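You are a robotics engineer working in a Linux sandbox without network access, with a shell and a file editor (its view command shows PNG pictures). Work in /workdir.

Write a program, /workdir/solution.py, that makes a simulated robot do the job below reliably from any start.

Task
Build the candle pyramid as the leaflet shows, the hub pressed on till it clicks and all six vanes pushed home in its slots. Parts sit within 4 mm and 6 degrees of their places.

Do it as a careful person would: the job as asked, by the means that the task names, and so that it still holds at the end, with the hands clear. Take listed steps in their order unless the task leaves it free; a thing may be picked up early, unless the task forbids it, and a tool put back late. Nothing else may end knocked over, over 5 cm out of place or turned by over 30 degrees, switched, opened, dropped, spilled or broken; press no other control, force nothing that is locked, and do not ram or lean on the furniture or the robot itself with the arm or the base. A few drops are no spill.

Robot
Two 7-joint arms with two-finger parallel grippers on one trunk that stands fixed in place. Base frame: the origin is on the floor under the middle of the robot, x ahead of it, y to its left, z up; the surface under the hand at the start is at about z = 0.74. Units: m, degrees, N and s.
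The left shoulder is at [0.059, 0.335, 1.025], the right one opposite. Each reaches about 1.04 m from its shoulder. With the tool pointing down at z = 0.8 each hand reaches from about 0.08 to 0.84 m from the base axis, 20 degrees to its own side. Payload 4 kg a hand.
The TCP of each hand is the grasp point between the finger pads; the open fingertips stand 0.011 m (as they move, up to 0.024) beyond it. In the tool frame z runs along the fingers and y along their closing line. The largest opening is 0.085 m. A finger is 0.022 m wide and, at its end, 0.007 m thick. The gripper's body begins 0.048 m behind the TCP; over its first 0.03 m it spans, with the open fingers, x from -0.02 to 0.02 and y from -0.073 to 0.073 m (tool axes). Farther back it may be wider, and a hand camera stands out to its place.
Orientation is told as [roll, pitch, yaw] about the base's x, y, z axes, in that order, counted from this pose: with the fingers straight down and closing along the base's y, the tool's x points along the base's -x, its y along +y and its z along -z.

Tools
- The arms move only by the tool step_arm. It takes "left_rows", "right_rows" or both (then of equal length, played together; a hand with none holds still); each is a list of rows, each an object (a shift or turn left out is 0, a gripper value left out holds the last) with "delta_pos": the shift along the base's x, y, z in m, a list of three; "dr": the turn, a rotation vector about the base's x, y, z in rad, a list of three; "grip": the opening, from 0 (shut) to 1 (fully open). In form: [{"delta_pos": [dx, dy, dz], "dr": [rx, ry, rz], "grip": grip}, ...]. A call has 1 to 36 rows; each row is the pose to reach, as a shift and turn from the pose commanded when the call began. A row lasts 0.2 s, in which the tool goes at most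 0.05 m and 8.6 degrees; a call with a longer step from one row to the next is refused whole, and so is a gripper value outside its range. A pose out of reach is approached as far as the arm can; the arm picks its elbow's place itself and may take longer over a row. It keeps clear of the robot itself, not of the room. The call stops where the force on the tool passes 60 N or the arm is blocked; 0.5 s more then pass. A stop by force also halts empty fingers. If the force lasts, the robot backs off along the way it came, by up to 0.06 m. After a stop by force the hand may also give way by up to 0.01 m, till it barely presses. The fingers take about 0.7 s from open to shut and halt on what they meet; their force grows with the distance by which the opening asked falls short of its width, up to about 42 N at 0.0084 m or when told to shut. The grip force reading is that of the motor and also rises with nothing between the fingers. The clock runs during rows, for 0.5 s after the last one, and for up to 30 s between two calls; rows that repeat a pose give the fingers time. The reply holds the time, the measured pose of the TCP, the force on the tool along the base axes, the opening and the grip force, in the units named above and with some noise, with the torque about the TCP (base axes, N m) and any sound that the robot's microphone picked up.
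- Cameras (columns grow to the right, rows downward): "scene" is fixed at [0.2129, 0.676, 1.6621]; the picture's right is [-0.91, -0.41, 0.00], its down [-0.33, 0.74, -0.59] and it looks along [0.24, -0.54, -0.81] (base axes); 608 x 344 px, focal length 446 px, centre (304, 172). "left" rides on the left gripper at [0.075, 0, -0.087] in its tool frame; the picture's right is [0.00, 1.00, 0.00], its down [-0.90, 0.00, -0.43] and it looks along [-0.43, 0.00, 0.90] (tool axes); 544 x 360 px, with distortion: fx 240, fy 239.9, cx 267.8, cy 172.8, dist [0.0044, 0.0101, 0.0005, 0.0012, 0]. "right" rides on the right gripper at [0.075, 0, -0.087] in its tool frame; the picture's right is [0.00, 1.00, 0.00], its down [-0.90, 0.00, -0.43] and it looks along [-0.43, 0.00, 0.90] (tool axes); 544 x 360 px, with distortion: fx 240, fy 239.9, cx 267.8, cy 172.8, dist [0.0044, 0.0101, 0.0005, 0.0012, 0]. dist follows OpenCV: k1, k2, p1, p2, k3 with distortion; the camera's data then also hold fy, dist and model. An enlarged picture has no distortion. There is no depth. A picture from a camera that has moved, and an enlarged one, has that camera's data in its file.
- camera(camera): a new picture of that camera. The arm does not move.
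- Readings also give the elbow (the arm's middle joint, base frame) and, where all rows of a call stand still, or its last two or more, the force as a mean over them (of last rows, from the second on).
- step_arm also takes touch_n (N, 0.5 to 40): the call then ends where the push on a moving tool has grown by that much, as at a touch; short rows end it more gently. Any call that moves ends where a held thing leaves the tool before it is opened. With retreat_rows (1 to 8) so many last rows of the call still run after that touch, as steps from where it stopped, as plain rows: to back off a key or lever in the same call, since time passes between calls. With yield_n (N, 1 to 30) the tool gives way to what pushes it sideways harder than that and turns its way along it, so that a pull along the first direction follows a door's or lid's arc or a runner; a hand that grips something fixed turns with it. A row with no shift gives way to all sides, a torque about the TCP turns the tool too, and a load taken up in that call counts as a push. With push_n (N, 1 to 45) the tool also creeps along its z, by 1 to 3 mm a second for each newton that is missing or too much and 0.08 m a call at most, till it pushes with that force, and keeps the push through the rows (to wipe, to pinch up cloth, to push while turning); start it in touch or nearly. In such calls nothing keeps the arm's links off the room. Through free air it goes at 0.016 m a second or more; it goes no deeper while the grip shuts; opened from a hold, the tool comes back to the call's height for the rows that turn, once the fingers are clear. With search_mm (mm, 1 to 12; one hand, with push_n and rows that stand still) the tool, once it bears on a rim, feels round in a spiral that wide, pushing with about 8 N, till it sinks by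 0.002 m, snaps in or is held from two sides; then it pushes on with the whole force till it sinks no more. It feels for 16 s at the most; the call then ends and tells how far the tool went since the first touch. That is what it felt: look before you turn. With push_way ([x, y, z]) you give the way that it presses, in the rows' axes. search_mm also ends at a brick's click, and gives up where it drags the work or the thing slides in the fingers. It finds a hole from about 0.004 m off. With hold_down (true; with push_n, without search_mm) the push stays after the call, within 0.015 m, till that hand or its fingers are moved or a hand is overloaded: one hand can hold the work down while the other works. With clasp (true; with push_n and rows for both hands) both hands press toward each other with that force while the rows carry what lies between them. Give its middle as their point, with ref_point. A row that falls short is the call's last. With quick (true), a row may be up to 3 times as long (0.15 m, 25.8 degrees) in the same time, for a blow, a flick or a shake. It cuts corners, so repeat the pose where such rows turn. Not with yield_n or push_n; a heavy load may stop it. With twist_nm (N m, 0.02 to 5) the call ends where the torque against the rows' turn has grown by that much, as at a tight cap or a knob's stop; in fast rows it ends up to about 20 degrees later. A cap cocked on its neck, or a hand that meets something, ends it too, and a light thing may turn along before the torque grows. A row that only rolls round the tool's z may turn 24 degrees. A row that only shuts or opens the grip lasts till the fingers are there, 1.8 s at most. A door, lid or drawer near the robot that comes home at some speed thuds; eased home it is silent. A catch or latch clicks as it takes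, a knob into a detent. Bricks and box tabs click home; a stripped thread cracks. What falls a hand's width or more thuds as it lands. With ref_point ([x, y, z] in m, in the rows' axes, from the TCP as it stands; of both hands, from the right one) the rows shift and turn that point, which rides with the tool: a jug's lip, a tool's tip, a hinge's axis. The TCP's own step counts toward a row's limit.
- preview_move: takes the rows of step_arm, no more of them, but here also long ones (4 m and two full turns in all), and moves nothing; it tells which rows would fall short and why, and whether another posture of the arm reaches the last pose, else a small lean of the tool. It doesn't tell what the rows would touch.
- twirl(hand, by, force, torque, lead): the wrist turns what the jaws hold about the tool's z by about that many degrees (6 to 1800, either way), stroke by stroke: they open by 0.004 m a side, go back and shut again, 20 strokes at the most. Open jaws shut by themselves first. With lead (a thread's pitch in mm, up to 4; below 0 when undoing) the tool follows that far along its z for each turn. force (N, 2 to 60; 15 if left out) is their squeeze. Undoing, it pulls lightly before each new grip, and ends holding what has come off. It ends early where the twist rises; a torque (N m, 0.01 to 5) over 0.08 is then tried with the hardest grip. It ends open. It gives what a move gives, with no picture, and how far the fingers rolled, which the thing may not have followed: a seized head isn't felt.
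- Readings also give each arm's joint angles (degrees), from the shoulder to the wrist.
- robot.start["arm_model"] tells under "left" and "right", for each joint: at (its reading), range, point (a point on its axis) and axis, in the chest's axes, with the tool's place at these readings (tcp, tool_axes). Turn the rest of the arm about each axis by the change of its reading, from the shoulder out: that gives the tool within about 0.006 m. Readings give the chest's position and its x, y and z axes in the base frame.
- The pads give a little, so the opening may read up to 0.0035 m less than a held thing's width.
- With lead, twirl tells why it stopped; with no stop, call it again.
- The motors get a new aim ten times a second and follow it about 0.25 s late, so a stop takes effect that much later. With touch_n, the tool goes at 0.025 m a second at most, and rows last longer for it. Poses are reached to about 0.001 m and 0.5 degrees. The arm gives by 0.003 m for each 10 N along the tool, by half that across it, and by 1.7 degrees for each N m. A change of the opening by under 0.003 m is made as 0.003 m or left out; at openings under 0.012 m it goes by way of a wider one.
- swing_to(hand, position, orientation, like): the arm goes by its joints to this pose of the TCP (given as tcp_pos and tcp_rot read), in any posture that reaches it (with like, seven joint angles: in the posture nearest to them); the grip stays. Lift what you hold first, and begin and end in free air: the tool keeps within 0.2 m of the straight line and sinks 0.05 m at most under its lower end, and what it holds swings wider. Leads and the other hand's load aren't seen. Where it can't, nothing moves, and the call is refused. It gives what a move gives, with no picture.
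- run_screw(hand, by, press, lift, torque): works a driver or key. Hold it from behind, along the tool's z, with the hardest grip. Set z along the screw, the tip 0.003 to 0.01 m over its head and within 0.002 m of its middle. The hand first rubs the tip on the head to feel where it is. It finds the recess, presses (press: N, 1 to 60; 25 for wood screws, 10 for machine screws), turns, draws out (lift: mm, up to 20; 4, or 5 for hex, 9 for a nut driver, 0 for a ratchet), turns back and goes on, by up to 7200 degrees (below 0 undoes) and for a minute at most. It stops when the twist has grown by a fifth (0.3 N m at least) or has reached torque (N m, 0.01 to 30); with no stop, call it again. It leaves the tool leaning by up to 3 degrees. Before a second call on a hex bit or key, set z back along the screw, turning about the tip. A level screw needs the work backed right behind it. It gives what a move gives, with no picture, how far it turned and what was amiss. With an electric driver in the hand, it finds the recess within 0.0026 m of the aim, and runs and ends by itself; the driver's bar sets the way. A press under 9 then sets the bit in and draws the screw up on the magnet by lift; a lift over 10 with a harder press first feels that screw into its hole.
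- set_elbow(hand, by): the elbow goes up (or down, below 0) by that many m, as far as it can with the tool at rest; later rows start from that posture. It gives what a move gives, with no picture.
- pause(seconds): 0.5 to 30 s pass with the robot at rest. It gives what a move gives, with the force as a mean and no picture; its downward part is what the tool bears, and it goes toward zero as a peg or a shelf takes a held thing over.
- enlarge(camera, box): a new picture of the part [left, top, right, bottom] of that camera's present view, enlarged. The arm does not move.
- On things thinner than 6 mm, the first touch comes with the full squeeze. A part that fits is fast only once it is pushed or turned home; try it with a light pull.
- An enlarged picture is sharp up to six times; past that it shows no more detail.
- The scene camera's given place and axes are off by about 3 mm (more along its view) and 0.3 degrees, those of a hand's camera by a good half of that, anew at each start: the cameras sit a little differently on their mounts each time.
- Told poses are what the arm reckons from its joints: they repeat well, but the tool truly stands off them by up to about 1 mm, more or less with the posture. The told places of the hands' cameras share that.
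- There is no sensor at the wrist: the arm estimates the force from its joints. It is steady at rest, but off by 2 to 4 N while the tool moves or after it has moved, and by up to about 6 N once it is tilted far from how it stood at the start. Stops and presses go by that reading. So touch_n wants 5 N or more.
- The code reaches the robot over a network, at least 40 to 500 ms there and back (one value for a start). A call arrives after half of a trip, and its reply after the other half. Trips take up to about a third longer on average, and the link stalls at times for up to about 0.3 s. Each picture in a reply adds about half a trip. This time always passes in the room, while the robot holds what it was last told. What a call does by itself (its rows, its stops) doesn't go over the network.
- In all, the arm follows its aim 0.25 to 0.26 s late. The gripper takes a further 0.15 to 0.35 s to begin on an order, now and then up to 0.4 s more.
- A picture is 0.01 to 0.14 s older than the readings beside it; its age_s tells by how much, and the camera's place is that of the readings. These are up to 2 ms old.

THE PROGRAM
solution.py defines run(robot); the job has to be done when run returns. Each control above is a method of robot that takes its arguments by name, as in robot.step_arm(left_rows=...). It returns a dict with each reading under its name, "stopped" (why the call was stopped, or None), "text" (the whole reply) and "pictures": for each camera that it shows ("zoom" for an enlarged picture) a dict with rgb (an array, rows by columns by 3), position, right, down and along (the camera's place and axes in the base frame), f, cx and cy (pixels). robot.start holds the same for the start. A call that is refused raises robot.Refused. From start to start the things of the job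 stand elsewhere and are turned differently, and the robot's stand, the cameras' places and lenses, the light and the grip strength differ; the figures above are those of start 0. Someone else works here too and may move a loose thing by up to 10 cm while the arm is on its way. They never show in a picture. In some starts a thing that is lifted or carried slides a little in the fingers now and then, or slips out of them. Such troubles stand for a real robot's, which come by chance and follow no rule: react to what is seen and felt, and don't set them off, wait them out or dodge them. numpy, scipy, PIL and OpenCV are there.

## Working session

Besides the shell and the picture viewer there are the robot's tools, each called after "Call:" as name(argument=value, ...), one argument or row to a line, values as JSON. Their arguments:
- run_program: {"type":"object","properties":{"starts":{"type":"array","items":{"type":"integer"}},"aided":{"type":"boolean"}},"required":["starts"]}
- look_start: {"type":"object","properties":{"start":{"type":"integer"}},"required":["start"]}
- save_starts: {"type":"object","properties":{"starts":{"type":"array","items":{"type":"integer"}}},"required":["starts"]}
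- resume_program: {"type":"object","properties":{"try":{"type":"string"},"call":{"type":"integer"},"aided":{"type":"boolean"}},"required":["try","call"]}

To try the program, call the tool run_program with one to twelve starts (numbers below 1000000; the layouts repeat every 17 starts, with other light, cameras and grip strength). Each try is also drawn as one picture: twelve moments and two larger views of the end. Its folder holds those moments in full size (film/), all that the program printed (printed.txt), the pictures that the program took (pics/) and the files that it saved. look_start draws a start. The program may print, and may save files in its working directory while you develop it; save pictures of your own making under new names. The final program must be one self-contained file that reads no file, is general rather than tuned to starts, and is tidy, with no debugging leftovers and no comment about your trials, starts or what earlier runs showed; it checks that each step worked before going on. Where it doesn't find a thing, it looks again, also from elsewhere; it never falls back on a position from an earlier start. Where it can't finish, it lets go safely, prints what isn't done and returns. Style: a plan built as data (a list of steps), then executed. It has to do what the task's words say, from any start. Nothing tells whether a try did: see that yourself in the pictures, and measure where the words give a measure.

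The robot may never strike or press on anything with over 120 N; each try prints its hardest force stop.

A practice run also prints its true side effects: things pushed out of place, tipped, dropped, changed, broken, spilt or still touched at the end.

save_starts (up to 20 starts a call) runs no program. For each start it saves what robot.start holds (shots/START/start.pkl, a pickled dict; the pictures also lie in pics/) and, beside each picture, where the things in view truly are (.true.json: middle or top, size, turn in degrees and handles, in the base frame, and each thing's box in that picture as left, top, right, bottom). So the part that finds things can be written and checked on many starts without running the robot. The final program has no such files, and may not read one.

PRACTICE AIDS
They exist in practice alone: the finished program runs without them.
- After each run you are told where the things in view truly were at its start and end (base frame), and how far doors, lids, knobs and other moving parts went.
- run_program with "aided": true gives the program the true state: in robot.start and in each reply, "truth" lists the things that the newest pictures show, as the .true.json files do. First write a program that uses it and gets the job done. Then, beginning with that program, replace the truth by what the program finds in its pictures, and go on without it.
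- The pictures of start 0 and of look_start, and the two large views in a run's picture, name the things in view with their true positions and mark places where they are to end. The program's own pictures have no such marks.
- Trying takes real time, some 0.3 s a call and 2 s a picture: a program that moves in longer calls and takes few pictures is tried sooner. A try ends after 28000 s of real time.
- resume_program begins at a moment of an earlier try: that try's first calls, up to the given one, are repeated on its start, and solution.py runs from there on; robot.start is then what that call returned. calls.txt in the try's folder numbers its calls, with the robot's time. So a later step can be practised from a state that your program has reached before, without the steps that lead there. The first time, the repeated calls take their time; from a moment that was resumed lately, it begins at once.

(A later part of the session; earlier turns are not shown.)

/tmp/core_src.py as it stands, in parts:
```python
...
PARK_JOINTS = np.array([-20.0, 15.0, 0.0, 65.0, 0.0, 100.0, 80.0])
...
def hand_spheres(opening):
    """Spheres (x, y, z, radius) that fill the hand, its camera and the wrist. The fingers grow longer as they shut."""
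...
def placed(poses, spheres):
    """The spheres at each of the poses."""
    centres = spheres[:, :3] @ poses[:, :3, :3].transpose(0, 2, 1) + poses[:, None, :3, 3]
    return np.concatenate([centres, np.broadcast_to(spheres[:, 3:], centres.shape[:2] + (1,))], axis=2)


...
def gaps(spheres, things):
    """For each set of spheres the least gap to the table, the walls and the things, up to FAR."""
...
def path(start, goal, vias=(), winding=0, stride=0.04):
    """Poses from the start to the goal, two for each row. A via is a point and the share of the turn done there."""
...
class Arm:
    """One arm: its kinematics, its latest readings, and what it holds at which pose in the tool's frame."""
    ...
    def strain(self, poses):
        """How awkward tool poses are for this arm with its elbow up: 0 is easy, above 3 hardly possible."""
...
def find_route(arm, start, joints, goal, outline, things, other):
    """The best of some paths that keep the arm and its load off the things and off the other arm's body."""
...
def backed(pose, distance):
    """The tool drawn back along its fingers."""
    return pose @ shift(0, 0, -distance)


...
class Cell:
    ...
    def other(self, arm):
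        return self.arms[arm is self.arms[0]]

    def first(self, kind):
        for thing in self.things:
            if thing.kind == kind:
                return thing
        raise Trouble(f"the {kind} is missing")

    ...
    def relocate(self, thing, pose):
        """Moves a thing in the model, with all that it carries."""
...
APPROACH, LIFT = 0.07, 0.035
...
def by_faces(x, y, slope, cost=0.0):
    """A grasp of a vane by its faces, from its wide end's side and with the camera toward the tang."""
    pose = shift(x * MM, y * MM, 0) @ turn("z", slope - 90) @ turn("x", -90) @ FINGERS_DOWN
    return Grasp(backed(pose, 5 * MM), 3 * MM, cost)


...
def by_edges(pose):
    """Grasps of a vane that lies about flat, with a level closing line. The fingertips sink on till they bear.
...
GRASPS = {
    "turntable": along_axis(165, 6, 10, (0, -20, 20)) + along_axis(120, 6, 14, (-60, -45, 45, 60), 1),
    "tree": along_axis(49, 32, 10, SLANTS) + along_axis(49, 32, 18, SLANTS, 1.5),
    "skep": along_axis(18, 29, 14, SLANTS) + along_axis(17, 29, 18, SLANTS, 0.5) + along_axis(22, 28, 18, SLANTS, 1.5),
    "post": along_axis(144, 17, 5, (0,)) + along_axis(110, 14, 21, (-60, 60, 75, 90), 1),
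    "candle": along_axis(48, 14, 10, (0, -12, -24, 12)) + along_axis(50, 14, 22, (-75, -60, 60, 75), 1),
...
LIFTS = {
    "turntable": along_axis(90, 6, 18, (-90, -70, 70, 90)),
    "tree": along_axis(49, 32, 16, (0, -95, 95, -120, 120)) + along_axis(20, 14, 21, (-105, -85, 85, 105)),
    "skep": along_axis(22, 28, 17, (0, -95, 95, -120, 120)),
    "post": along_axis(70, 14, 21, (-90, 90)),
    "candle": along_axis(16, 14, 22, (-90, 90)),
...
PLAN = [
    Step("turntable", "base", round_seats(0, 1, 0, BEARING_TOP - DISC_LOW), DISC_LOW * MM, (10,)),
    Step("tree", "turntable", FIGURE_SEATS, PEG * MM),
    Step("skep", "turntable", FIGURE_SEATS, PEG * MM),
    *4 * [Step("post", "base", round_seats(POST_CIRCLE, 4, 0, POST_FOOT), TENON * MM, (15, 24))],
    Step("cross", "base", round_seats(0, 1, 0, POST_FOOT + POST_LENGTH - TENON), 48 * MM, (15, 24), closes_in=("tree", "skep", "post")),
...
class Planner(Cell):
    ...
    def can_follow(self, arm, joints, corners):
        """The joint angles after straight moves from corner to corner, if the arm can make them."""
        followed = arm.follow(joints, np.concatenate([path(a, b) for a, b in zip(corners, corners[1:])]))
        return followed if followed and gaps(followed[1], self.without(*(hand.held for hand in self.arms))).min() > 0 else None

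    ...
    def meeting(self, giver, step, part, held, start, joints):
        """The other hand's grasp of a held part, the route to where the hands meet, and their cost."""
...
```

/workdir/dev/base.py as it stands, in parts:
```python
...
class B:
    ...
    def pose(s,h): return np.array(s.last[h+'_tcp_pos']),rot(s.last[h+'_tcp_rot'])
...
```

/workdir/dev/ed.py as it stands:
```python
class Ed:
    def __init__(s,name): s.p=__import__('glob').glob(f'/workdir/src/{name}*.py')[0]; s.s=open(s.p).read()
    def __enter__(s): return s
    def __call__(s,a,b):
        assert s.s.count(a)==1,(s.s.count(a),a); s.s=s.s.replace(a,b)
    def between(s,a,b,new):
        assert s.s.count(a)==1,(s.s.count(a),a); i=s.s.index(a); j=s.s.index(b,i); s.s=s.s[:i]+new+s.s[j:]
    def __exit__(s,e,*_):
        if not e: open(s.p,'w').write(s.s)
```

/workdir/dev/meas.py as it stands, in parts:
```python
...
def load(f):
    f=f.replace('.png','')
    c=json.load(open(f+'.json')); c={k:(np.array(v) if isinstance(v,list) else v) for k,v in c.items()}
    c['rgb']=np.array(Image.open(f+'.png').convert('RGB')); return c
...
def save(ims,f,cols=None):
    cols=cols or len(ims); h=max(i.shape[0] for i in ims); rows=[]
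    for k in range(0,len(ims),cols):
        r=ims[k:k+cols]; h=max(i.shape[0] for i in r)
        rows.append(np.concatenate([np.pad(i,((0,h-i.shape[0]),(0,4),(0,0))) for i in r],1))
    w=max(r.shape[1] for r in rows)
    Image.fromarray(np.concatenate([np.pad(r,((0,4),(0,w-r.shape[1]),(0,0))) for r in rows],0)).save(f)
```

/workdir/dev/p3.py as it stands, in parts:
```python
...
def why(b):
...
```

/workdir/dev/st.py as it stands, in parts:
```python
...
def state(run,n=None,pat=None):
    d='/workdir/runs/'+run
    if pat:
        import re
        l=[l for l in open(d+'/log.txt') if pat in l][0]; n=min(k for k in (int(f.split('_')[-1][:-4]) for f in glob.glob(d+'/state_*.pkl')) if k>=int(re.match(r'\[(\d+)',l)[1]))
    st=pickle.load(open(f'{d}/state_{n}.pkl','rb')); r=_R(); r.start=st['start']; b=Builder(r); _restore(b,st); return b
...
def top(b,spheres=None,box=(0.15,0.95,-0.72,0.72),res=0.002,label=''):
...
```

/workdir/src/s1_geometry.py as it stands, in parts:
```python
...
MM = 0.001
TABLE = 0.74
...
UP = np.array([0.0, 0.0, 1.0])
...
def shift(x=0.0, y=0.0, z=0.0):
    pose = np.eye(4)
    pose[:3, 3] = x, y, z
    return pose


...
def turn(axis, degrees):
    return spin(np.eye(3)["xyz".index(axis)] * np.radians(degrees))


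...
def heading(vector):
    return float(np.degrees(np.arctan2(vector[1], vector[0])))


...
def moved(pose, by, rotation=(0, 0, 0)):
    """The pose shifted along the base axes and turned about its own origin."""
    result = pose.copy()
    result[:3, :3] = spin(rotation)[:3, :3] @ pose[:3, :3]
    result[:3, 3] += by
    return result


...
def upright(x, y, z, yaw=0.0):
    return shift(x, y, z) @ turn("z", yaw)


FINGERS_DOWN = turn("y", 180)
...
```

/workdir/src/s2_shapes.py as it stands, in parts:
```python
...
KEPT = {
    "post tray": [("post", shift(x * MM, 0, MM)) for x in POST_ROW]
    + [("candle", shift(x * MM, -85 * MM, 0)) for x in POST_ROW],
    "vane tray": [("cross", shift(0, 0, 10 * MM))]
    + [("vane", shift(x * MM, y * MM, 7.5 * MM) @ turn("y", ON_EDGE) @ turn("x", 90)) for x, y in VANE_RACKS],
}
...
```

```bash
cd /workdir; python3 - <<'EOF'
from PIL import Image, ImageDraw
S=[99,100,101,103,104,106,107,108,110,113,115]
W,H=480,285
m=Image.new('RGB',(W*4,H*3))
for i,s in enumerate(S):
    im=Image.open(f'runs/046_start{s}/film.png').convert('RGB').crop((960,405,1280,595)).resize((W,H),Image.LANCZOS)
    ImageDraw.Draw(im).text((4,H-14),str(s),fill=(255,255,0)); m.paste(im,(i%4*W,i//4*H))
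m.save('pics/ends046.png')
EOF
wc -c runs/046_start*/printed.txt; cat src/s5*.py; cat dev/p3.py
```

```text
 0 runs/046_start100/printed.txt
 0 runs/046_start101/printed.txt
 0 runs/046_start103/printed.txt
 0 runs/046_start104/printed.txt
59 runs/046_start105/printed.txt
 0 runs/046_start106/printed.txt
 0 runs/046_start107/printed.txt
 0 runs/046_start108/printed.txt
 0 runs/046_start110/printed.txt
 0 runs/046_start113/printed.txt
 0 runs/046_start115/printed.txt
 0 runs/046_start99/printed.txt
59 total


# ---------------------------------------------------------------- the arms and their paths

PARK_JOINTS = np.array([-20.0, 15.0, 0.0, 65.0, 0.0, 100.0, 80.0])
# How far each joint may go in a route; beyond that the shoulder winds itself up, or the elbow locks.
TRAVEL = np.array([(-130, 130)] * 3 + [(15, 180)] + [(-180, 180)] * 3)
FAR = 0.04
TRUNK = Shape([block("trunk", (-300, 160), (-450, 450), (0, 910)), block("trunk", (-300, 60), (-450, 450), (910, 1400))]
              + [Lathe("trunk", [(900, 90), (1180, 90)], (60, y)) for y in (-333, 333)])


def hand_spheres(opening):
    """Spheres (x, y, z, radius) that fill the hand, its camera and the wrist. The fingers grow longer as they shut."""
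    y, z = opening / 2 / MM, fingertip(max(opening - 0.014, 0)) / MM
    knuckle = [np.interp(y, (0, 23, 43), values) for values in ((56, 62, 65), (-63, -72, -83))]
    half = [(x, y + 3.7, z - back, 3.7) for x in (-7.3, 0, 7.3) for back in (3.7, 11, 19, 27, 34)]
    half += [(x, y + 9.5, z - back, 4.6) for x in (-4, 4) for back in (11, 19, 27, 35)]
    for first, last, x, radius in (((y + 8, z - 45), (13, -62), 12, 8), ((y + 22, z - 46), knuckle, 6, 12)):
        half += [(side * x, *place, radius) for side in (-1, 1) for place in np.linspace(first, last, 3)]
    half += [(0, 46, -82, 15), (0, 18, -80, 27), (8, 9, -58, 13), (-8, 9, -58, 13), (58, 26, -148, 27)]
    middle = [(80, 0, -97, 27), (55, 0, -115, 21), (58, 0, -148, 27), (-42, 0, -92, 21), (-42, 0, -110, 21)]
    middle += [(0, 0, -back, np.interp(back, (170, 280), (42, 56))) for back in range(115, 320, 28)]
    return np.array(half + [(x, -y, z, r) for x, y, z, r in half] + middle) * MM


def load_spheres(shape, grip):
    """Points of a held thing as spheres in the tool's frame."""
    points = np.r_[shape.surface(max(0.006, shape.reach / 9))[0], shape.corners[::8]]
    return np.c_[carry(grip, points), np.full(len(points), MM)]


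def placed(poses, spheres):
    """The spheres at each of the poses."""
    centres = spheres[:, :3] @ poses[:, :3, :3].transpose(0, 2, 1) + poses[:, None, :3, 3]
    return np.concatenate([centres, np.broadcast_to(spheres[:, 3:], centres.shape[:2] + (1,))], axis=2)


def box_gaps(low, high, corners):
    """The distances of boxes from the box round the corners."""
    outside = np.maximum(corners.min(axis=0) - high, low - corners.max(axis=0)).clip(0)
    return np.sqrt(np.einsum("...k,...k", outside, outside))


def gaps(spheres, things):
    """For each set of spheres the least gap to the table, the walls and the things, up to FAR."""
    centres, radii = spheres[..., :3], spheres[..., 3]
    low, high = (centres - radii[..., None]).min(axis=1), (centres + radii[..., None]).max(axis=1)
    gap = np.min([low[:, 2] - TABLE, 0.92 - high[:, 0], 0.76 - high[:, 1], 0.76 + low[:, 1]], axis=0).clip(None, FAR)
    for thing in things:
        corners = thing.corners()
        sets = np.flatnonzero(box_gaps(low, high, corners) < gap.clip(1e-6))
        if not len(sets):
            continue
        owner, member = np.nonzero(box_gaps(centres[sets], centres[sets], corners) - radii[sets] < gap[sets, None].clip(0))
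        owner = sets[owner]
        local, radius = carry(inverse(thing.pose), centres[owner, member]), radii[owner, member]
        for solid in thing.shape.solids if len(owner) else ():
            bound = box_gaps(local, local, solid.corners)
            close = bound - radius < gap[owner]
            if close.any():
                distance = np.maximum(solid.distance(local[close]), np.where(bound[close] > 0, bound[close], -1))
                np.minimum.at(gap, owner[close], distance - radius[close])
    return gap


def swing_and_twist(pose):
    """A tool's orientation as a lean from straight down and a turn about itself."""
    swing = unit(np.cross(-UP, pose[:3, 2])) * np.radians(angle(-UP, pose[:3, 2]))
    return swing, heading((spin(-swing) @ pose @ FINGERS_DOWN)[:3, 0])


def path(start, goal, vias=(), winding=0, stride=0.04):
    """Poses from the start to the goal, two for each row. A via is a point and the share of the turn done there."""
    (swing, twist), (last_swing, last_twist) = swing_and_twist(start), swing_and_twist(goal)
    lean, roll = last_swing - swing, wrapped(last_twist - twist) + 360 * winding
    stations, steps = [np.r_[start[:3, 3], 0], *vias, np.r_[goal[:3, 3], 1]], []
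    for a, b in zip(stations, stations[1:]):
        turning = (abs(roll) + np.degrees(length(lean))) * (b[3] - a[3])
        rows = int(np.ceil(max(length(b[:3] - a[:3]) / stride, turning / (200 * stride), 1e-6)))
        steps += [np.linspace(a, b, 2 * rows + 1)[1:], [b, b]]
    steps = np.concatenate(steps[:-1])
    poses = spins(swing + steps[:, 3:] * lean) @ spins(np.radians(twist + steps[:, 3:] * roll) * UP) @ FINGERS_DOWN
    poses[:, :3, 3] = steps[:, :3]
    return poses


class Arm:
    """One arm: its kinematics, its latest readings, and what it holds at which pose in the tool's frame."""

    def __init__(self, start, side):
        model, chest = start["arm_model"][side], shift(*start["chest position"])
        chest[:3, :3] = Rotation.from_matrix(np.transpose(start["chest axes"])).as_matrix()
        tool = shift(*model["tcp"])
        tool[:3, :3] = Rotation.from_matrix(np.transpose(model["tool_axes"])).as_matrix()
        self.side, self.sign, self.tool = side, 1 if side == "left" else -1, chest @ tool
        self.zero, self.limits = np.radians(model["at"]), np.radians(np.clip(model["range"], *np.hsplit(TRAVEL, 2)))
        self.points, self.axes = carry(chest, model["point"]), unit(model["axis"]) @ chest[:3, :3].T
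        self.twists = np.zeros((7, 4, 4))
        self.twists[:, :3, :3] = np.cross(np.eye(3), self.axes[:, None])
        self.twists[:, :3, 3] = np.cross(self.points, self.axes)
        self.park = self.posture(np.radians(PARK_JOINTS))[0]
        self.held, self.grip, self.width, self.setbacks, self.camera_error = None, np.eye(4), 0.0, 0, np.eye(4)
        self.read(start)
        self.parked = self.body_at(self.park, np.radians(PARK_JOINTS))
        self.lens = start["pictures"][side]
        self.mount = inverse(self.pose) @ camera_pose(self.lens)

    def read(self, reply):
        rotation = Rotation.from_euler("xyz", reply[self.side + "_tcp_rot"], degrees=True).as_rotvec()
        self.pose = moved(FINGERS_DOWN, reply[self.side + "_tcp_pos"], rotation)
        self.joints = np.radians(reply[self.side + "_joint angles"])
        self.opening = float(np.clip(reply[self.side + "_gripper_width"], 0, WIDEST))
        self.force = np.array(reply[self.side + "_ft_force"])
        if self.held:
            self.held.pose = self.pose @ self.grip

    def posture(self, joints):
        """The tool's pose, and a point and the direction of each joint's axis."""
        change = (joints - self.zero)[:, None, None]
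        links = np.eye(4) + np.sin(change) * self.twists + (1 - np.cos(change)) * (self.twists @ self.twists)
        for k in range(1, 7):
            links[k] = links[k - 1] @ links[k]
        points = (links[:, :3, :3] @ self.points[..., None])[..., 0] + links[:, :3, 3]
        return links[6] @ self.tool, points, (links[:, :3, :3] @ self.axes[..., None])[..., 0]

    def follow(self, joints, poses):
        """The last joint angles and the links' spheres along a path, or None where the arm cannot follow it."""
        tool, points, axes = self.posture(joints)
        low, high = np.minimum(self.limits[:, 0] + 0.09, joints), np.maximum(self.limits[:, 1] - 0.09, joints)
        track = []
        for pose in poses:
            turning = pose[:3, :3] @ tool[:3, :3].T
            error = np.concatenate([pose[:3, 3] - tool[:3, 3], (turning - turning.T)[[2, 0, 1], [1, 2, 0]] / 2])
            lever = tool[:3, 3] - points
            slopes = np.hstack([axes[:, [1, 2, 0]] * lever[:, [2, 0, 1]] - axes[:, [2, 0, 1]] * lever[:, [1, 2, 0]], axes])
            joints = joints + slopes @ np.linalg.solve(slopes.T @ slopes + 1e-5 * np.eye(6), error)
            tool, points, axes = self.posture(joints)
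            if (joints < low - 0.01).any() or (joints > high + 0.01).any() or length(pose[:3, 3] - tool[:3, 3]) > 0.01:
                return None
            track.append(points)
        return joints, self.link_spheres(np.array(track))

    @staticmethod
    def link_spheres(points):
        """Generous spheres round the upper arm and the forearm, for each set of joint points."""
        centres = np.concatenate([np.linspace(points[:, 2], points[:, 3], 4, axis=1),
                                  np.linspace(points[:, 3], points[:, 5], 6, axis=1)], axis=1)
        return np.concatenate([centres, np.full(centres.shape[:2] + (1,), 0.065)], axis=2)

    def outline(self, opening=None):
        """The spheres of the hand and of what it holds, in the tool's frame."""
        hand = hand_spheres(self.opening if opening is None else opening)
        return np.r_[hand, load_spheres(self.held.shape, self.grip)] if self.held else hand

    def body_at(self, pose, joints):
        """The spheres of the whole arm."""
        links = self.link_spheres(self.posture(joints)[1][None])
        return np.concatenate([placed(pose[None], self.outline()), links], axis=1)[0]

    def body(self):
        return self.body_at(self.pose, self.joints)

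    def strain(self, poses):
        """How awkward tool poses are for this arm with its elbow up: 0 is easy, above 3 hardly possible."""
        shoulder, elbow, wrist = self.points[[1, 3, 5]]
        upper, fore, along = length(elbow - shoulder), length(wrist - elbow), poses[:, :3, 2]
        wrists = poses[:, :3, 3] - along * length(self.tool[:3, 3] - wrist)
        out, reach = unit(wrists - shoulder), np.linalg.norm(wrists - shoulder, axis=1, keepdims=True)
        cosine = np.clip((upper ** 2 + reach ** 2 - fore ** 2) / (2 * upper * reach), -1, 1)
        elbows = shoulder + upper * (cosine * out + np.sqrt(1 - cosine ** 2) * unit(UP - out * out[:, 2:]))
        forearm = unit(wrists - elbows)
        bend = np.degrees(np.arccos(np.clip(np.sum(forearm * along, axis=1), -1, 1)))
        roll = np.degrees(np.arctan2(np.sum(forearm * poses[:, :3, 1], axis=1), np.sum(forearm * poses[:, :3, 0], axis=1)))
        return (np.maximum((reach[:, 0] - 0.5) / 0.2, (0.5 - reach[:, 0]) / 0.22) ** 6
                + np.maximum((bend - 65) / 42, (65 - bend) / 54) ** 6 + np.exp(-((180 - np.abs(roll)) / 20) ** 2) * 3
                + (np.maximum(0.1 - self.sign * wrists[:, 1], 0) / 0.3) ** 2 + 0.5 * (1 + along[:, 2]))


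class Route:
    """A path that an arm can follow, in shorter rows where it is tight, the joint angles at its end, and its cost."""

    def __init__(self, poses, gap, joints, cost):
        self.rows = [pose for k, pose in enumerate(poses) if k % 2 or gap[max(k - 2, 0):k + 3].min() < 0.018] + [poses[-1]]
        self.joints, self.cost = joints, cost


def between_bodies(spheres, body):
    """For each set of spheres the least gap to another body of spheres, up to twice FAR."""
    gap = np.full(len(spheres), 2 * FAR)
    reach = np.r_[body[:, :3] - body[:, 3:], body[:, :3] + body[:, 3:]]
    owner, member = np.nonzero(box_gaps(spheres[..., :3], spheres[..., :3], reach) - spheres[..., 3] < 2 * FAR)
    near = spheres[owner, member]
    np.minimum.at(gap, owner, (cdist(body[:, :3], near[:, :3]) - body[:, 3:]).min(axis=0) - near[:, 3])
    return gap


def way_clear(pose, room):
    """The point nearby that best takes the tool out of a tight place."""
    shifts = np.array([(0, 0, 0), -0.05 * pose[:3, 2]] + [(x, y, 0.01) for x, y in ring(0.04, 12)])
    gap = room(np.array([moved(pose, by * share) for by in shifts for share in (0.2, 0.5, 1)])).reshape(-1, 3)
    worth = np.where(gap.min(axis=1) > gap[0, 0] - MM, gap[:, 2].clip(None, 0.03), -1)
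    return pose[:3, 3] + shifts[worth.argmax()] * (worth.max() > worth[0] + 0.006)


def clearance(outline, things, other):
    """A function that gives the room round a hand at each of some poses."""
    things, other = [*things, Thing("trunk", np.eye(4), TRUNK)], other[other[:, 3] > 0.004]
    chosen = (outline[:, 3] > 0.01) | (np.arange(len(outline)) % 2 == 0)

    def room(poses):
        spheres = placed(poses, outline)
        return np.minimum(gaps(spheres, things), between_bodies(spheres[:, chosen], other) - 0.008)

    return room


def find_route(arm, start, joints, goal, outline, things, other):
    """The best of some paths that keep the arm and its load off the things and off the other arm's body."""
    room, other = clearance(outline, things, other), other[other[:, 3] > 0.004]
    ends, rng, ways = room(np.array([start, goal])), np.random.default_rng(0), [[]]
    least = np.maximum(ends - 0.003, np.minimum(ends - 0.0005, 0.001))
    slope, a, b = np.maximum(0.04, -least / 0.12), way_clear(start, room), way_clear(goal, room)
    leave = [np.r_[a, 0]] * (length(a - start[:3, 3]) > 0)
    arrive = [np.r_[b, 1]] * (length(b - goal[:3, 3]) > 0)
    for level in np.arange(max(a[2], b[2]), max(a[2], b[2], 1.2) + 0.05, 0.045):
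        first, last = np.r_[a[:2], level, 0], np.r_[b[:2], level, 1]
        inner = np.r_[0.38, (a[1] + b[1]) / 2 + 0.08 * arm.sign, level, 0.5]
        for middle in ([], [inner], [inner * [1, 1, 1, 0], inner * [1, 1, 1, 2]]):
            ways.append([*leave, first, *middle, last, *arrive])
    detours = []
    for _ in range(30):
        first, last = np.r_[a + UP * rng.uniform(0, 0.22), 0], np.r_[b + UP * rng.uniform(0, 0.22), 1]
        inner = np.r_[rng.uniform(0.3, 0.7), (a[1] + b[1]) / 2 + rng.normal(0, 0.15), rng.uniform(0.9, 1.2), rng.random()]
        detours.append([*leave, first, inner, last, *arrive])
    roll = wrapped(swing_and_twist(goal)[1] - swing_and_twist(start)[1])
    for choice in (ways, detours):
        paths = [path(start, goal, vias, winding) for winding in (0, -np.sign(roll)) for vias in choice]
        best, failures = None, 0
        for poses in sorted(paths, key=len):
            if failures > 14 or (best and best.cost < 0.01 * len(poses)):
                break
            steps = np.diff(poses[:, :3], axis=0, prepend=start[None, :3]) * [0.1, 0.1, 0.1, 1]
            gone = np.cumsum(np.linalg.norm(steps, axis=(1, 2)))
            needed = np.minimum(least[0] + slope[0] * gone, least[1] + slope[1] * (gone[-1] - gone)).clip(None, 0.012)
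            gap = room(poses)
            cost = 0.01 * len(poses) + 0.06 * np.sum((1 - gap / FAR) ** 2)
            if (gap < needed).any() or (best and cost >= best.cost):
                continue
            followed = arm.follow(joints, poses)
            if followed and gaps(followed[1], things).min() > 0.005 and between_bodies(followed[1], other).min() > 0.01:
                best = Route(poses, gap, followed[0], cost)
            else:
                failures += 1
        if best:
            return best
    return None
from st import *
import time
def why(b):
    step=b.to_do()[0]; parts=[t for t in b.things if t.kind==step.kind and not t.built]; print(step.kind,[show(p.pose) for p in parts])
    for arm in b.arms:
        t0=time.time(); us=b.usable(arm,step,parts[0]); print(arm.side,'usable',[round(g.cost,1) for g in us])
        for part in parts:
            options=[(gi,yi,g._replace(pose=own@g.pose)) for gi,g in enumerate(us+LIFTS.get(step.kind,[])) for yi,own in enumerate(SYMMETRIES.get(step.kind,ROUND))]
            tools=np.array([part.pose@g.pose for _,_,g in options]); st=arm.strain(tools)
            gap=np.array([gaps(placed(t[None],hand_spheres(g.width+ROOM_TO_GRASP/2)),b.things)[0] for t,(_,_,g) in zip(tools,options)])
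            ok=sorted((round(g.cost+st[k],1),gi,yi,round(gap[k]*1000,1),k) for k,(gi,yi,g) in enumerate(options) if gap[k]>0.0005)
            print(' clear',len(ok),[o[:4] for o in ok[:8]])
            for o in ok[:4]:
                k=o[4]; g=options[k][2]; near=backed(tools[k],APPROACH); out=hand_spheres(g.width+g.room)
                r=find_route(arm,arm.pose,arm.joints,near,out,b.things,b.other(arm).parked)
                print('  ',o[:4],'tool',tools[k][:3,3],'trunk %.3f'%gaps(placed(near[None],out),[Thing('t',np.eye(4),TRUNK)])[0],'route',r and np.degrees(r.joints).round(),'follow',r and bool(b.can_follow(arm,r.joints,[near,tools[k],moved(tools[k],UP*LIFT)])))
if __name__=='__main__': why(state(sys.argv[1],pat=sys.argv[2]))
```

View /workdir/pics/ends046.png

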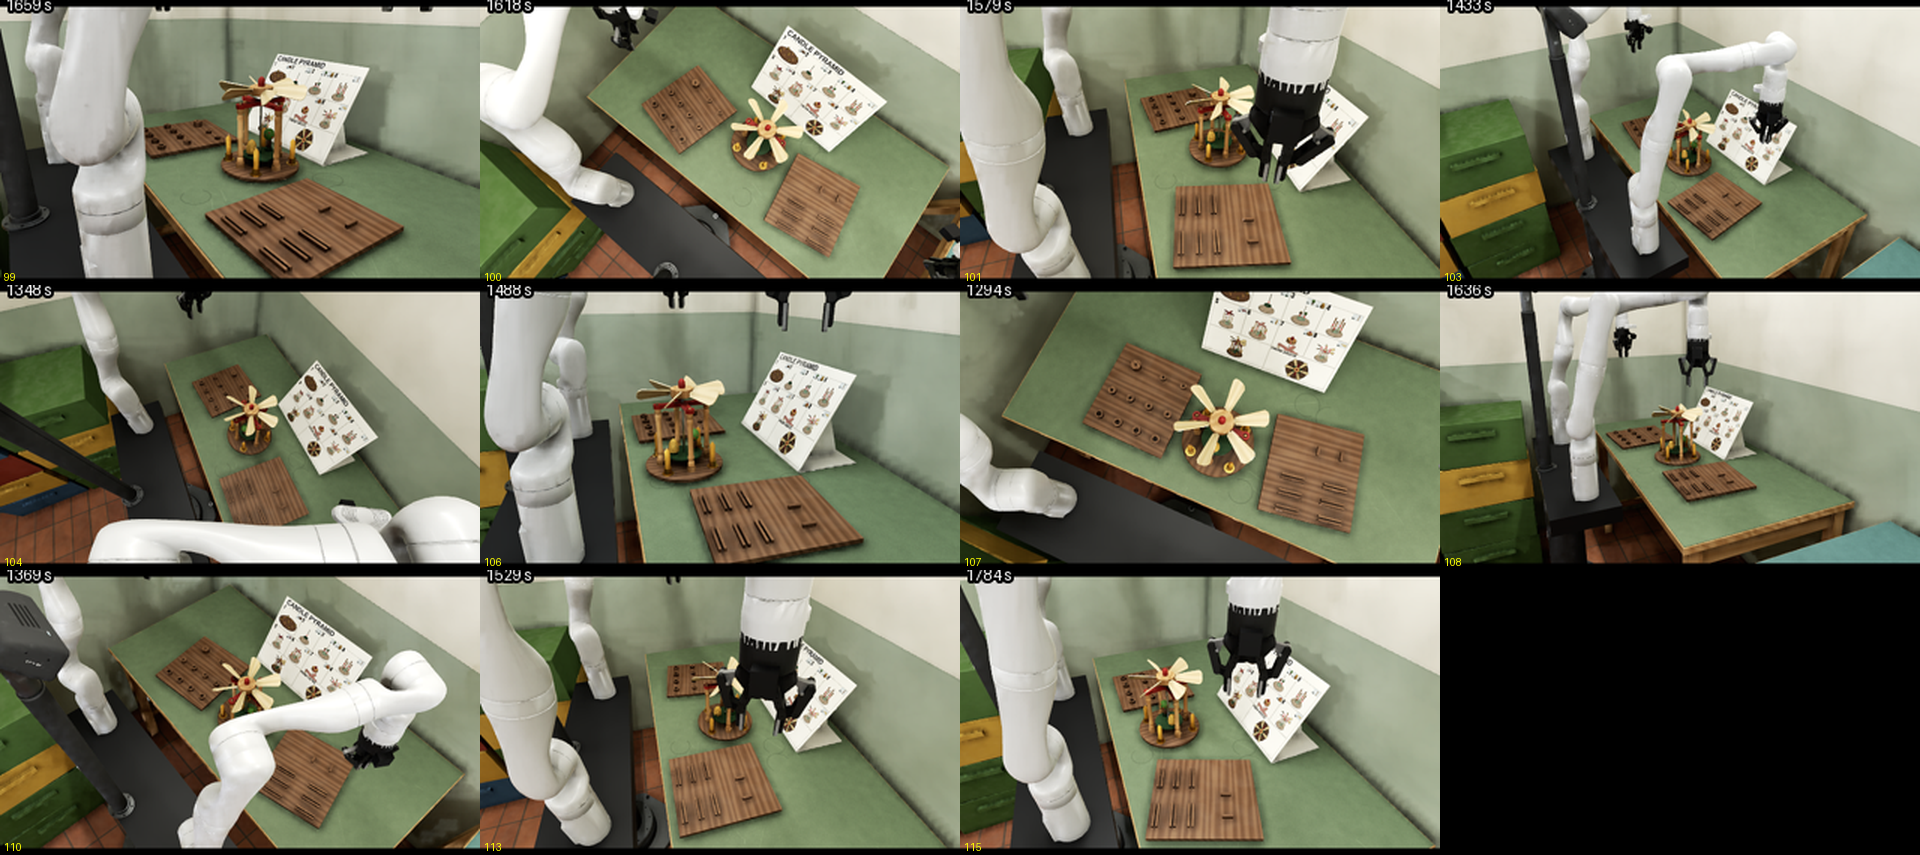

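```bash
cd /workdir; ls -d runs/*_start{3,20,37,54,71,88} 2>/dev/null; for r in runs/034_start54 runs/042_start71 runs/040_start71; do echo $r; grep -E "GRASP.*vane|TROUBLE" $r/log.txt | cut -c1-150 | tail -9; done; ls runs/034_start54/state_* | tr '\n' ' '; ls shots
```

```text
runs/005_start3
runs/008_start20
runs/020_start3
runs/023_start3
runs/032_start3
runs/033_start3
runs/034_start54
runs/040_start71
runs/042_start71
runs/044_start88
runs/fake_start20
runs/fake_start3
runs/fake_start54
runs/fake_start71
runs/034_start54
[347 745s c66] GRASP right vane [ 435.76 -208.04  762.63] tilt 90.0@157 yaw -112.7 lean 18 vs axis 90 cost 1.3 room 18
[421 857s c69] GRASP right vane [ 387.44 -323.32  762.63] tilt 90.0@157 yaw -112.7 lean 18 vs axis 90 cost 1.3 room 18
[443 898s c71] TROUBLE there is no free way for the vane | in go_to_seat < bring < slot_in < carry_out < work < run < run 
[576 1089s c76] GRASP right vane [ 392.42 -189.87  762.63] tilt 90.0@157 yaw -112.7 lean 6 vs axis 90 cost 2.5 room 18
[668 1229s c81] GRASP right vane [ 349.07 -171.7   762.63] tilt 90.0@157 yaw -112.7 lean 4 vs axis 90 cost 3.4 room 18
[773 1383s c88] GRASP right vane [ 344.1  -305.15  762.63] tilt 90.0@157 yaw -112.7 lean 4 vs axis 90 cost 3.4 room 18
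[848 1504s c96] GRASP left vane [ 300.75 -286.98  762.63] tilt 90.0@157 yaw -112.7 lean 4 vs axis 90 cost 3.4 room 18
runs/042_start71
runs/040_start71
[548 903s c77] TROUBLE the vane has to be grasped anew | in hand_over < carry_out < work < run < run < <module> < _run_c
[557 928s c80] GRASP right vane [ 746.78 -518.1   743.03] tilt 0.3@-158 yaw -40.8 lean 12 vs axis 12 cost 3.5 room 18
[566 944s c80] TROUBLE the fingers missed the vane | in grasp < _logged_grasp < pick_up < <genexpr> < fetch < carry_
[574 960s c83] GRASP right vane [ 744.4  -522.56  742.98] tilt 0.1@-26 yaw -40.4 lean 12 vs axis 12 cost 3.0 room 18
[586 987s c84] GRASP left vane [524.98 218.   970.  ] tilt 58.3@-131 yaw 134.6 lean 43 vs axis 90 cost 0.6 room 18
[611 1033s c90] TROUBLE there is no free way for the vane | in go_to_seat < bring < slot_in < carry_out < work < run < run 
[682 1139s c106] GRASP right vane [ 348.32 -172.64  762.77] tilt 90.0@157 yaw -113.1 lean 4 vs axis 90 cost 3.3 room 18
[806 1278s c114] GRASP right vane [ 342.61 -306.06  762.75] tilt 90.0@157 yaw -113.1 lean 4 vs axis 90 cost 3.4 room 18
[888 1382s c121] GRASP left vane [ 299.37 -287.66  762.76] tilt 90.0@157 yaw -113.1 lean 4 vs axis 90 cost 3.4 room 18
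runs/034_start54/state_125.pkl runs/034_start54/state_147.pkl runs/034_start54/state_168.pkl runs/034_start54/state_189.pkl runs/034_start54/state_209.pkl runs/034_start54/state_231.pkl runs/034_start54/state_250.pkl runs/034_start54/state_271.pkl runs/034_start54/state_292.pkl runs/034_start54/state_314.pkl runs/034_start54/state_347.pkl runs/034_start54/state_39.pkl runs/034_start54/state_419.pkl runs/034_start54/state_447.pkl runs/034_start54/state_453.pkl runs/034_start54/state_574.pkl runs/034_start54/state_666.pkl runs/034_start54/state_69.pkl runs/034_start54/state_772.pkl runs/034_start54/state_847.pkl runs/034_start54/state_96.pkl runs/034_start54/state_978.pkl 0
1
10
11
12
13
14
15
16
2
3
4
5
6
7
8
9
```

Call:
save_starts(
  starts=[105],
)

```text
shots/105: start.pkl, pics/000_scene.true.json, pics/000_right.true.json, pics/000_left.true.json
```

```bash
cd /workdir/dev; cat rt.py; cat > c105.py <<'EOF'
from p3 import *
b=state('034_start54',847); why(b)
st=pickle.load(open('/workdir/shots/105/start.pkl','rb'))
print(st['arm_model']['right']['range'], st['chest position'], b.arms[1].points[:2], Arm(st,'right').points[:2])
EOF
python3 c105.py
```

```text
"""explain(arm,start,joints,goal,outline,things,other): why no route"""
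from st import *
import inspect as _i, textwrap
_s=textwrap.dedent(_i.getsource(find_route)).replace('def find_route','def explain')
_s=_s.replace("            if (gap < needed).any() or","            if (gap < needed).any(): k=np.argmax(needed-gap); R['gap@%s'%('start' if k<len(gap)/3 else 'end' if k>2*len(gap)/3 else 'mid')]+=1\n            if (gap < needed).any() or")
_s=_s.replace("                failures += 1","                failures += 1; R[whynot(arm,joints,poses) if not followed else 'links' if gaps(followed[1], things).min()<=0.005 else 'other']+=1")
_s=_s.replace("    room, other = clearance","    R=collections.Counter()\n    room, other = clearance").replace("    return None","    return dict(R),'ends',ends.round(4)").replace("            return best","            return 'OK',np.degrees(best.joints).round(),round(best.cost,2)")
exec(_s)
def whynot(arm,joints,poses):
    for k,p in enumerate(poses):
        f=arm.follow(joints,[p])
        if not f:
            m=np.minimum(joints-arm.limits[:,0],arm.limits[:,1]-joints); return 'q%d@%s'%(m.argmin()+1 if m.min()<0.35 else 0,'start' if k<len(poses)/3 else 'end' if k>2*len(poses)/3 else 'mid')
        joints=f[0]
    return 'q?'
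vane ['[ 300.75 -286.98  762.63] tilt 90.0@157 yaw -112.7']
left usable [np.float64(0.7), np.float64(1.2), np.float64(1.0), np.float64(2.5), np.float64(3.4)]
 clear 5 [(np.float64(7.5), 4, 0, np.float64(4.2)), (np.float64(10.4), 3, 0, np.float64(4.2)), (np.float64(18.9), 2, 0, np.float64(4.2)), (np.float64(40.7), 0, 0, np.float64(4.2)), (np.float64(81.2), 1, 0, np.float64(4.2))]
   (np.float64(7.5), 4, 0, np.float64(4.2)) tool [ 0.27 -0.37  0.8 ] trunk 0.040 route [  73.   68.    7.   22.  -10.   87. -138.] follow True
   (np.float64(10.4), 3, 0, np.float64(4.2)) tool [ 0.27 -0.36  0.8 ] trunk 0.040 route None follow None
   (np.float64(18.9), 2, 0, np.float64(4.2)) tool [ 0.27 -0.36  0.8 ] trunk 0.027 route None follow None
   (np.float64(40.7), 0, 0, np.float64(4.2)) tool [ 0.27 -0.36  0.8 ] trunk 0.014 route None follow None
right usable [np.float64(0.7), np.float64(1.2), np.float64(1.2), np.float64(2.5), np.float64(3.4)]
 clear 5 [(np.float64(5.9), 1, 0, np.float64(4.2)), (np.float64(7.2), 0, 0, np.float64(4.2)), (np.float64(7.4), 4, 0, np.float64(4.2)), (np.float64(7.7), 3, 0, np.float64(4.2)), (np.float64(8.1), 2, 0, np.float64(4.2))]
   (np.float64(5.9), 1, 0, np.float64(4.2)) tool [ 0.27 -0.37  0.79] trunk 0.004 route None follow None
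   (np.float64(7.2), 0, 0, np.float64(4.2)) tool [ 0.27 -0.36  0.8 ] trunk 0.014 route None follow None
   (np.float64(7.4), 4, 0, np.float64(4.2)) tool [ 0.27 -0.37  0.8 ] trunk 0.040 route None follow None
   (np.float64(7.7), 3, 0, np.float64(4.2)) tool [ 0.27 -0.36  0.8 ] trunk 0.040 route None follow None
[[-175.0, 175.0], [-126.0, 126.0], [-175.0, 175.0], [2.0, 145.0], [-175.0, 175.0], [-117.0, 117.0], [-175.0, 175.0]] [0.0001, 0.0, 1.0248] [[ 0.06 -0.33  0.9 ]
 [ 0.06 -0.34  1.02]] [[ 0.06 -0.33  0.9 ]
 [ 0.06 -0.33  1.02]]
```

```bash
cd /workdir; grep -n -iE "vane|KEPT|rib|rack" src/s2*.py; cd dev; cat > c105.py <<'EOF'
from rt import *
b=state('034_start54',847); arm=b.arms[1]; part=[t for t in b.things if t.kind=='vane' and not t.built][0]
print(part.pose.round(2))
for g in GRASPS['vane']:
    tool=part.pose@g.pose; near=backed(tool,APPROACH)
    print(arm.strain(np.array([tool,near])).round(1),explain(arm,arm.park,np.radians(PARK_JOINTS),near,hand_spheres(g.width+g.room),b.things,b.other(arm).parked))
for n in range(17):
    f=f'/workdir/dev/lay/lay{n}.pkl'
    if os.path.exists(f): print(n,[(k,p[:2,3].round(2).tolist(),round(heading(p[:3,0]))) for k,p,h in pickle.load(open(f,'rb')) if 'tray' in k])
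EOF
python3 c105.py
```

```text
18:def vane_solids():
19:    """A vane from the tip of its tang on along x."""
21:        [(21.3, 11), (96.3, 23.9), (104, 17.9), (VANE_LENGTH, 8)], [(0, 2.9), (3.2, 5.1), (22.3, 5.1)])]
24:def skep_solids(ribbed):
25:    """A skep on its peg. Unless it is ribbed, its coils show in its outline alone."""
28:    return [Lathe("straw", coils + [(44, 4)], smooth=() if ribbed else [z for z, _ in coils[1:]]),
36:PEG, TENON, SLOT_DEPTH, POST_LENGTH, VANE_LENGTH, CROSS_TOP = 9.0, 12.0, 18.0, 176.0, 107.0, 11.0
38:POST_ROW, VANE_RACKS = (-96, -32, 32, 96), list(itertools.product((-31, -156), (-97, -144, -191)))
56:    "skep": Shape(skep_solids(ribbed=True), shaded=Shape(skep_solids(ribbed=False))),
69:    "vane": Shape(vane_solids()),
75:    "vane tray": Shape(
79:           for x, y in VANE_RACKS for side in (-4.5, 4.5)]),
91:KEPT = {
94:    "vane tray": [("cross", shift(0, 0, 10 * MM))]
95:    + [("vane", shift(x * MM, y * MM, 7.5 * MM) @ turn("y", ON_EDGE) @ turn("x", 90)) for x, y in VANE_RACKS],
100:         "cross": (0,), "hub": (0, 90, 135), "vane": (0, ON_EDGE)}
[[-0.38  0.07 -0.92  0.3 ]
 [-0.91  0.16  0.39 -0.29]
 [ 0.17  0.99 -0.    0.76]
 [ 0.    0.    0.    1.  ]]
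[6.5 2.4] ({'q4@end': 8, 'q6@mid': 2, 'q7@end': 1, 'q7@mid': 5, 'q6@start': 13}, 'ends', array([0.04, 0.01]))
[4.7 3. ] ('OK', array([ -34.,   39.,   48.,  136.,  -49.,   72., -168.]), np.float64(1.3))
[6.8 2.2] ({'q4@end': 9, 'q7@end': 1, 'q7@mid': 5, 'q6@mid': 1, 'q6@start': 13}, 'ends', array([0.04, 0.03]))
[5.3 2. ] ({'q4@end': 9, 'q7@end': 1, 'q7@mid': 6, 'q6@start': 13}, 'ends', array([0.04, 0.04]))
[4.  1.5] ({'q4@end': 9, 'q7@end': 1, 'q7@mid': 6, 'q6@start': 13}, 'ends', array([0.04, 0.04]))
0 [('post tray', [0.45, 0.32], -89), ('vane tray', [0.55, -0.29], -91)]
1 [('post tray', [0.45, 0.34], -96), ('vane tray', [0.47, -0.33], -81)]
2 [('post tray', [0.51, 0.38], -85), ('vane tray', [0.51, -0.27], -92)]
3 [('post tray', [0.41, 0.32], -94), ('vane tray', [0.46, -0.39], -113)]
4 [('post tray', [0.38, 0.31], -89), ('vane tray', [0.55, -0.36], -93)]
5 [('post tray', [0.42, 0.24], -91), ('vane tray', [0.5, -0.35], -81)]
6 [('post tray', [0.44, 0.22], -85), ('vane tray', [0.6, -0.45], -92)]
7 [('post tray', [0.47, 0.24], -88), ('vane tray', [0.55, -0.37], -95)]
8 [('post tray', [0.49, 0.29], -80), ('vane tray', [0.58, -0.33], -73)]
11 [('post tray', [0.48, 0.33], -98), ('vane tray', [0.5, -0.34], -91)]
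12 [('post tray', [0.47, 0.32], -86), ('vane tray', [0.51, -0.34], -110)]
13 [('post tray', [0.41, 0.24], -90), ('vane tray', [0.46, -0.44], -112)]
14 [('post tray', [0.41, 0.31], -92), ('vane tray', [0.49, -0.36], -86)]
15 [('post tray', [0.47, 0.36], -103), ('vane tray', [0.56, -0.3], -81)]
16 [('post tray', [0.46, 0.37], -84), ('vane tray', [0.53, -0.31], -103)]
```

```bash
cd /workdir; sed -n 70,102p src/s2*.py; cd dev; python3 - <<'EOF'
from ed import Ed
with Ed('s7') as r:
    r('''    """A grasp of a vane by its faces, from its wide end's side and with the camera toward the tang."""
    pose = shift(x * MM, y * MM, 0) @ turn("z", slope - 90) @ turn("x", -90) @ FINGERS_DOWN
''','''    """A grasp of a vane by its faces with the camera on top. At a slope under 90 it comes from the wide end's side."""
    pose = shift(x * MM, y * MM, 0) @ turn("z", slope - 90) @ turn("x", -90) @ FINGERS_DOWN @ turn("z", 180 * (slope > 90))
''')
    r('''    "cross": [],
}
''','''    "cross": [],
    "vane": [by_faces(62, 11, slope, 1) for slope in (100, 115, 130, 145)],
}
''')
    r('''    return by_edges(pose) if kind == "vane" else LIFTS[kind]
''','''    return LIFTS[kind] + (by_edges(pose) if kind == "vane" else [])
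''')
EOF
cat > cov.py <<'EOF'
"""coverage of vane racks: which planner gives a plan for the nearest rack, over tray places"""
from st import *
import multiprocessing as mp
def one(a):
    x,y,yaw=a; b=state('034_start54',847); step=PLAN[-1]
    for arm in b.arms: arm.pose,arm.joints=arm.park,np.radians(PARK_JOINTS)
    tray=b.first('vane tray'); b.relocate(tray,upright(x,y,TABLE,yaw)); part=[t for t in b.things if t.kind=='vane' and not t.built][0]; out=''
    for k in (3,6):
        part.pose=tray.pose@KEPT['vane tray'][k][1]; got='--'
        for name,pl in (('D',b.direct_plans),('R',b.relay_plans),('S',b.shift_plans)):
            arms=[arm.side[0] for arm in b.arms[::-1] if next(pl(arm,step,[part]),None)]
            if arms: got=name+''.join(arms); break
        out+=got.ljust(4)
    return out
if __name__=='__main__':
    with mp.Pool(2) as p:
        for yaw in (-115,-90,-70):
            for x in (.44,.46,.48):
                print(yaw,x,' | '.join(p.map(one,[(x,y,yaw) for y in (-.27,-.33,-.39,-.45)])),flush=True)
EOF
OMP_NUM_THREADS=1 OPENBLAS_NUM_THREADS=1 timeout 560 python3 cov.py
```

```text
    "post tray": Shape(
        [block("wood", (-135, 135), (-130, 167), (-15, 0))]
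        + [Lathe("wood", [(0, radius), (height, radius)], (x, y)) for x, y, radius, height in
           [(x, 0, 11.5, 13) for x in POST_ROW] + [(x, -85, 12, 9) for x in POST_ROW]
           + [(-71, 104, 16.5, 17), (29, 104, 10, 10), (99, 104, 10, 10)]]),
    "vane tray": Shape(
        [block("wood", (-175, 92), (-210, 88), (-15, 0))]
        + [block("wood", (x - 3.5, x + 3.5), (-14, 14), (0, 10)) for x in (-35, 35)]
        + [block("wood", (x + 24, x + 94), (y + side - 2.5, y + side + 2.5), (0, 9))
           for x, y in VANE_RACKS for side in (-4.5, 4.5)]),
    "leaflet": Shape([Prism("paper", [(0, 0), (200, 0), (148.5, 257)], (-210, 210), turn("x", 90))]),
}

# The leaflet is told by its white margin and the table round it.
LEAFLET_FACE = turn("y", -60)
LEAFLET_MARGIN = Shape(
    [block("paper", (0, 20), (-210, 210), (0, 0.1), LEAFLET_FACE), block("table", (-25, 0), (-235, 235), (0, 0.1))]
    + [block("paper", (20, 200), y, (0, 0.1), LEAFLET_FACE) for y in ((-210, -190), (190, 210))]
    + [block("table", (0, 120), y, (0, 0.1), LEAFLET_FACE) for y in ((-235, -210), (210, 235))])

# What each tray keeps, and where.
KEPT = {
    "post tray": [("post", shift(x * MM, 0, MM)) for x in POST_ROW]
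    + [("candle", shift(x * MM, -85 * MM, 0)) for x in POST_ROW],
    "vane tray": [("cross", shift(0, 0, 10 * MM))]
    + [("vane", shift(x * MM, y * MM, 7.5 * MM) @ turn("y", ON_EDGE) @ turn("x", 90)) for x, y in VANE_RACKS],
}

# The tilts about y at which a loose part comes to rest.
RESTS = {"turntable": (0, 18, 36, 105), "tree": (0, 55, 78, 100), "skep": (0, 98), "post": (0, 90), "candle": (0, 90),
         "cross": (0,), "hub": (0, 90, 135), "vane": (0, ON_EDGE)}

# Round parts whose sockets or slots show how they are turned, and after how many degrees these repeat.
-115 0.44 Dl  Drl  | Dl  Drl  | Dl  Drl  | Dr  Dl  
-115 0.46 Dl  Drl  | Dl  Drl  | Dl  Drl  | Dr  Drl 
-115 0.48 Dl  Drl  | Dl  Drl  | Srl Drl  | Srl Drl 
-90 0.44 Dl  Dl   | Dr  Dl   | Dr  Dl   | Dr  Drl 
-90 0.46 Dl  Dl   | Dr  Dl   | Dr  Dl   | Dr  Dr  
-90 0.48 Drl Drl  | Dr  Dl   | Dr  Drl  | Dr  Dr  
-70 0.44 Dr  Drl  | Dr  Drl  | Dr  Dr   | Dr  Dr  
-70 0.46 Dr  Drl  | Dr  Drl  | Dr  Dr   | Dr  Dr  
-70 0.48 Dr  Drl  | Dr  Drl  | Dr  Dr   | Dr  Dr  
```

```bash
cd /workdir/dev; cat > c105.py <<'EOF'
from rt import *
b=state('034_start54',847); arm=b.arms[1]; step=PLAN[-1]; part=[t for t in b.things if t.kind=='vane' and not t.built][0]
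for a in b.arms: a.pose,a.joints=a.park,np.radians(PARK_JOINTS)
for x,y in ((62,11),(50,9)):
  for sl in (100,115,130,145):
    g=by_faces(x,y,sl); tool=part.pose@g.pose; near=backed(tool,APPROACH)
    r=find_route(arm,arm.park,np.radians(PARK_JOINTS),near,hand_spheres(g.width+g.room),b.things,b.other(arm).parked)
    f=r and b.can_follow(arm,r.joints,[near,tool,moved(tool,UP*LIFT)])
    m=b.meeting(arm,step,part,g,*( (moved(tool,UP*LIFT),f[0]) if f else (arm.pose,arm.joints)))
    print(x,sl,arm.strain(np.array([tool,near])).round(1),'gap %.1f'%(gaps(placed(tool[None],hand_spheres(g.width+g.room)),b.things)[0]*1e3),explain(arm,arm.park,np.radians(PARK_JOINTS),near,hand_spheres(g.width+g.room),b.things,b.other(arm).parked)[:2],bool(f),m and round(m[2],1))
EOF
python3 c105.py
```

```text
62 100 [2.4 0.8] gap 4.0 ('OK', array([  27.,   19.,    6.,  132.,   18.,   44., -148.])) True None
62 115 [2.6 1.6] gap 4.0 ('OK', array([  40.,   32.,   11.,  123.,   18.,   56., -156.])) True None
62 130 [2.9 2.3] gap 4.6 ('OK', array([  49.,   46.,   16.,  112.,   15.,   67., -158.])) True None
62 145 [3.1 2.8] gap -1.4 ({'gap@end': 72, 'gap@start': 2}, 'ends') False None
50 100 [2.3 0.8] gap 3.5 ('OK', array([  29.,   21.,    7.,  131.,   17.,   44., -149.])) True None
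50 115 [2.5 1.6] gap 3.5 ('OK', array([  41.,   33.,   11.,  121.,   17.,   56., -156.])) True None
50 130 [2.8 2.3] gap 3.5 ({'links': 4, 'q6@mid': 6, 'q?': 1, 'q7@mid': 4, 'q6@end': 1, 'q6@start': 12, 'q7@end': 1}, 'ends') False None
50 145 [3.1 2.8] gap -1.7 ({'gap@end': 72, 'gap@start': 2}, 'ends') False None
```

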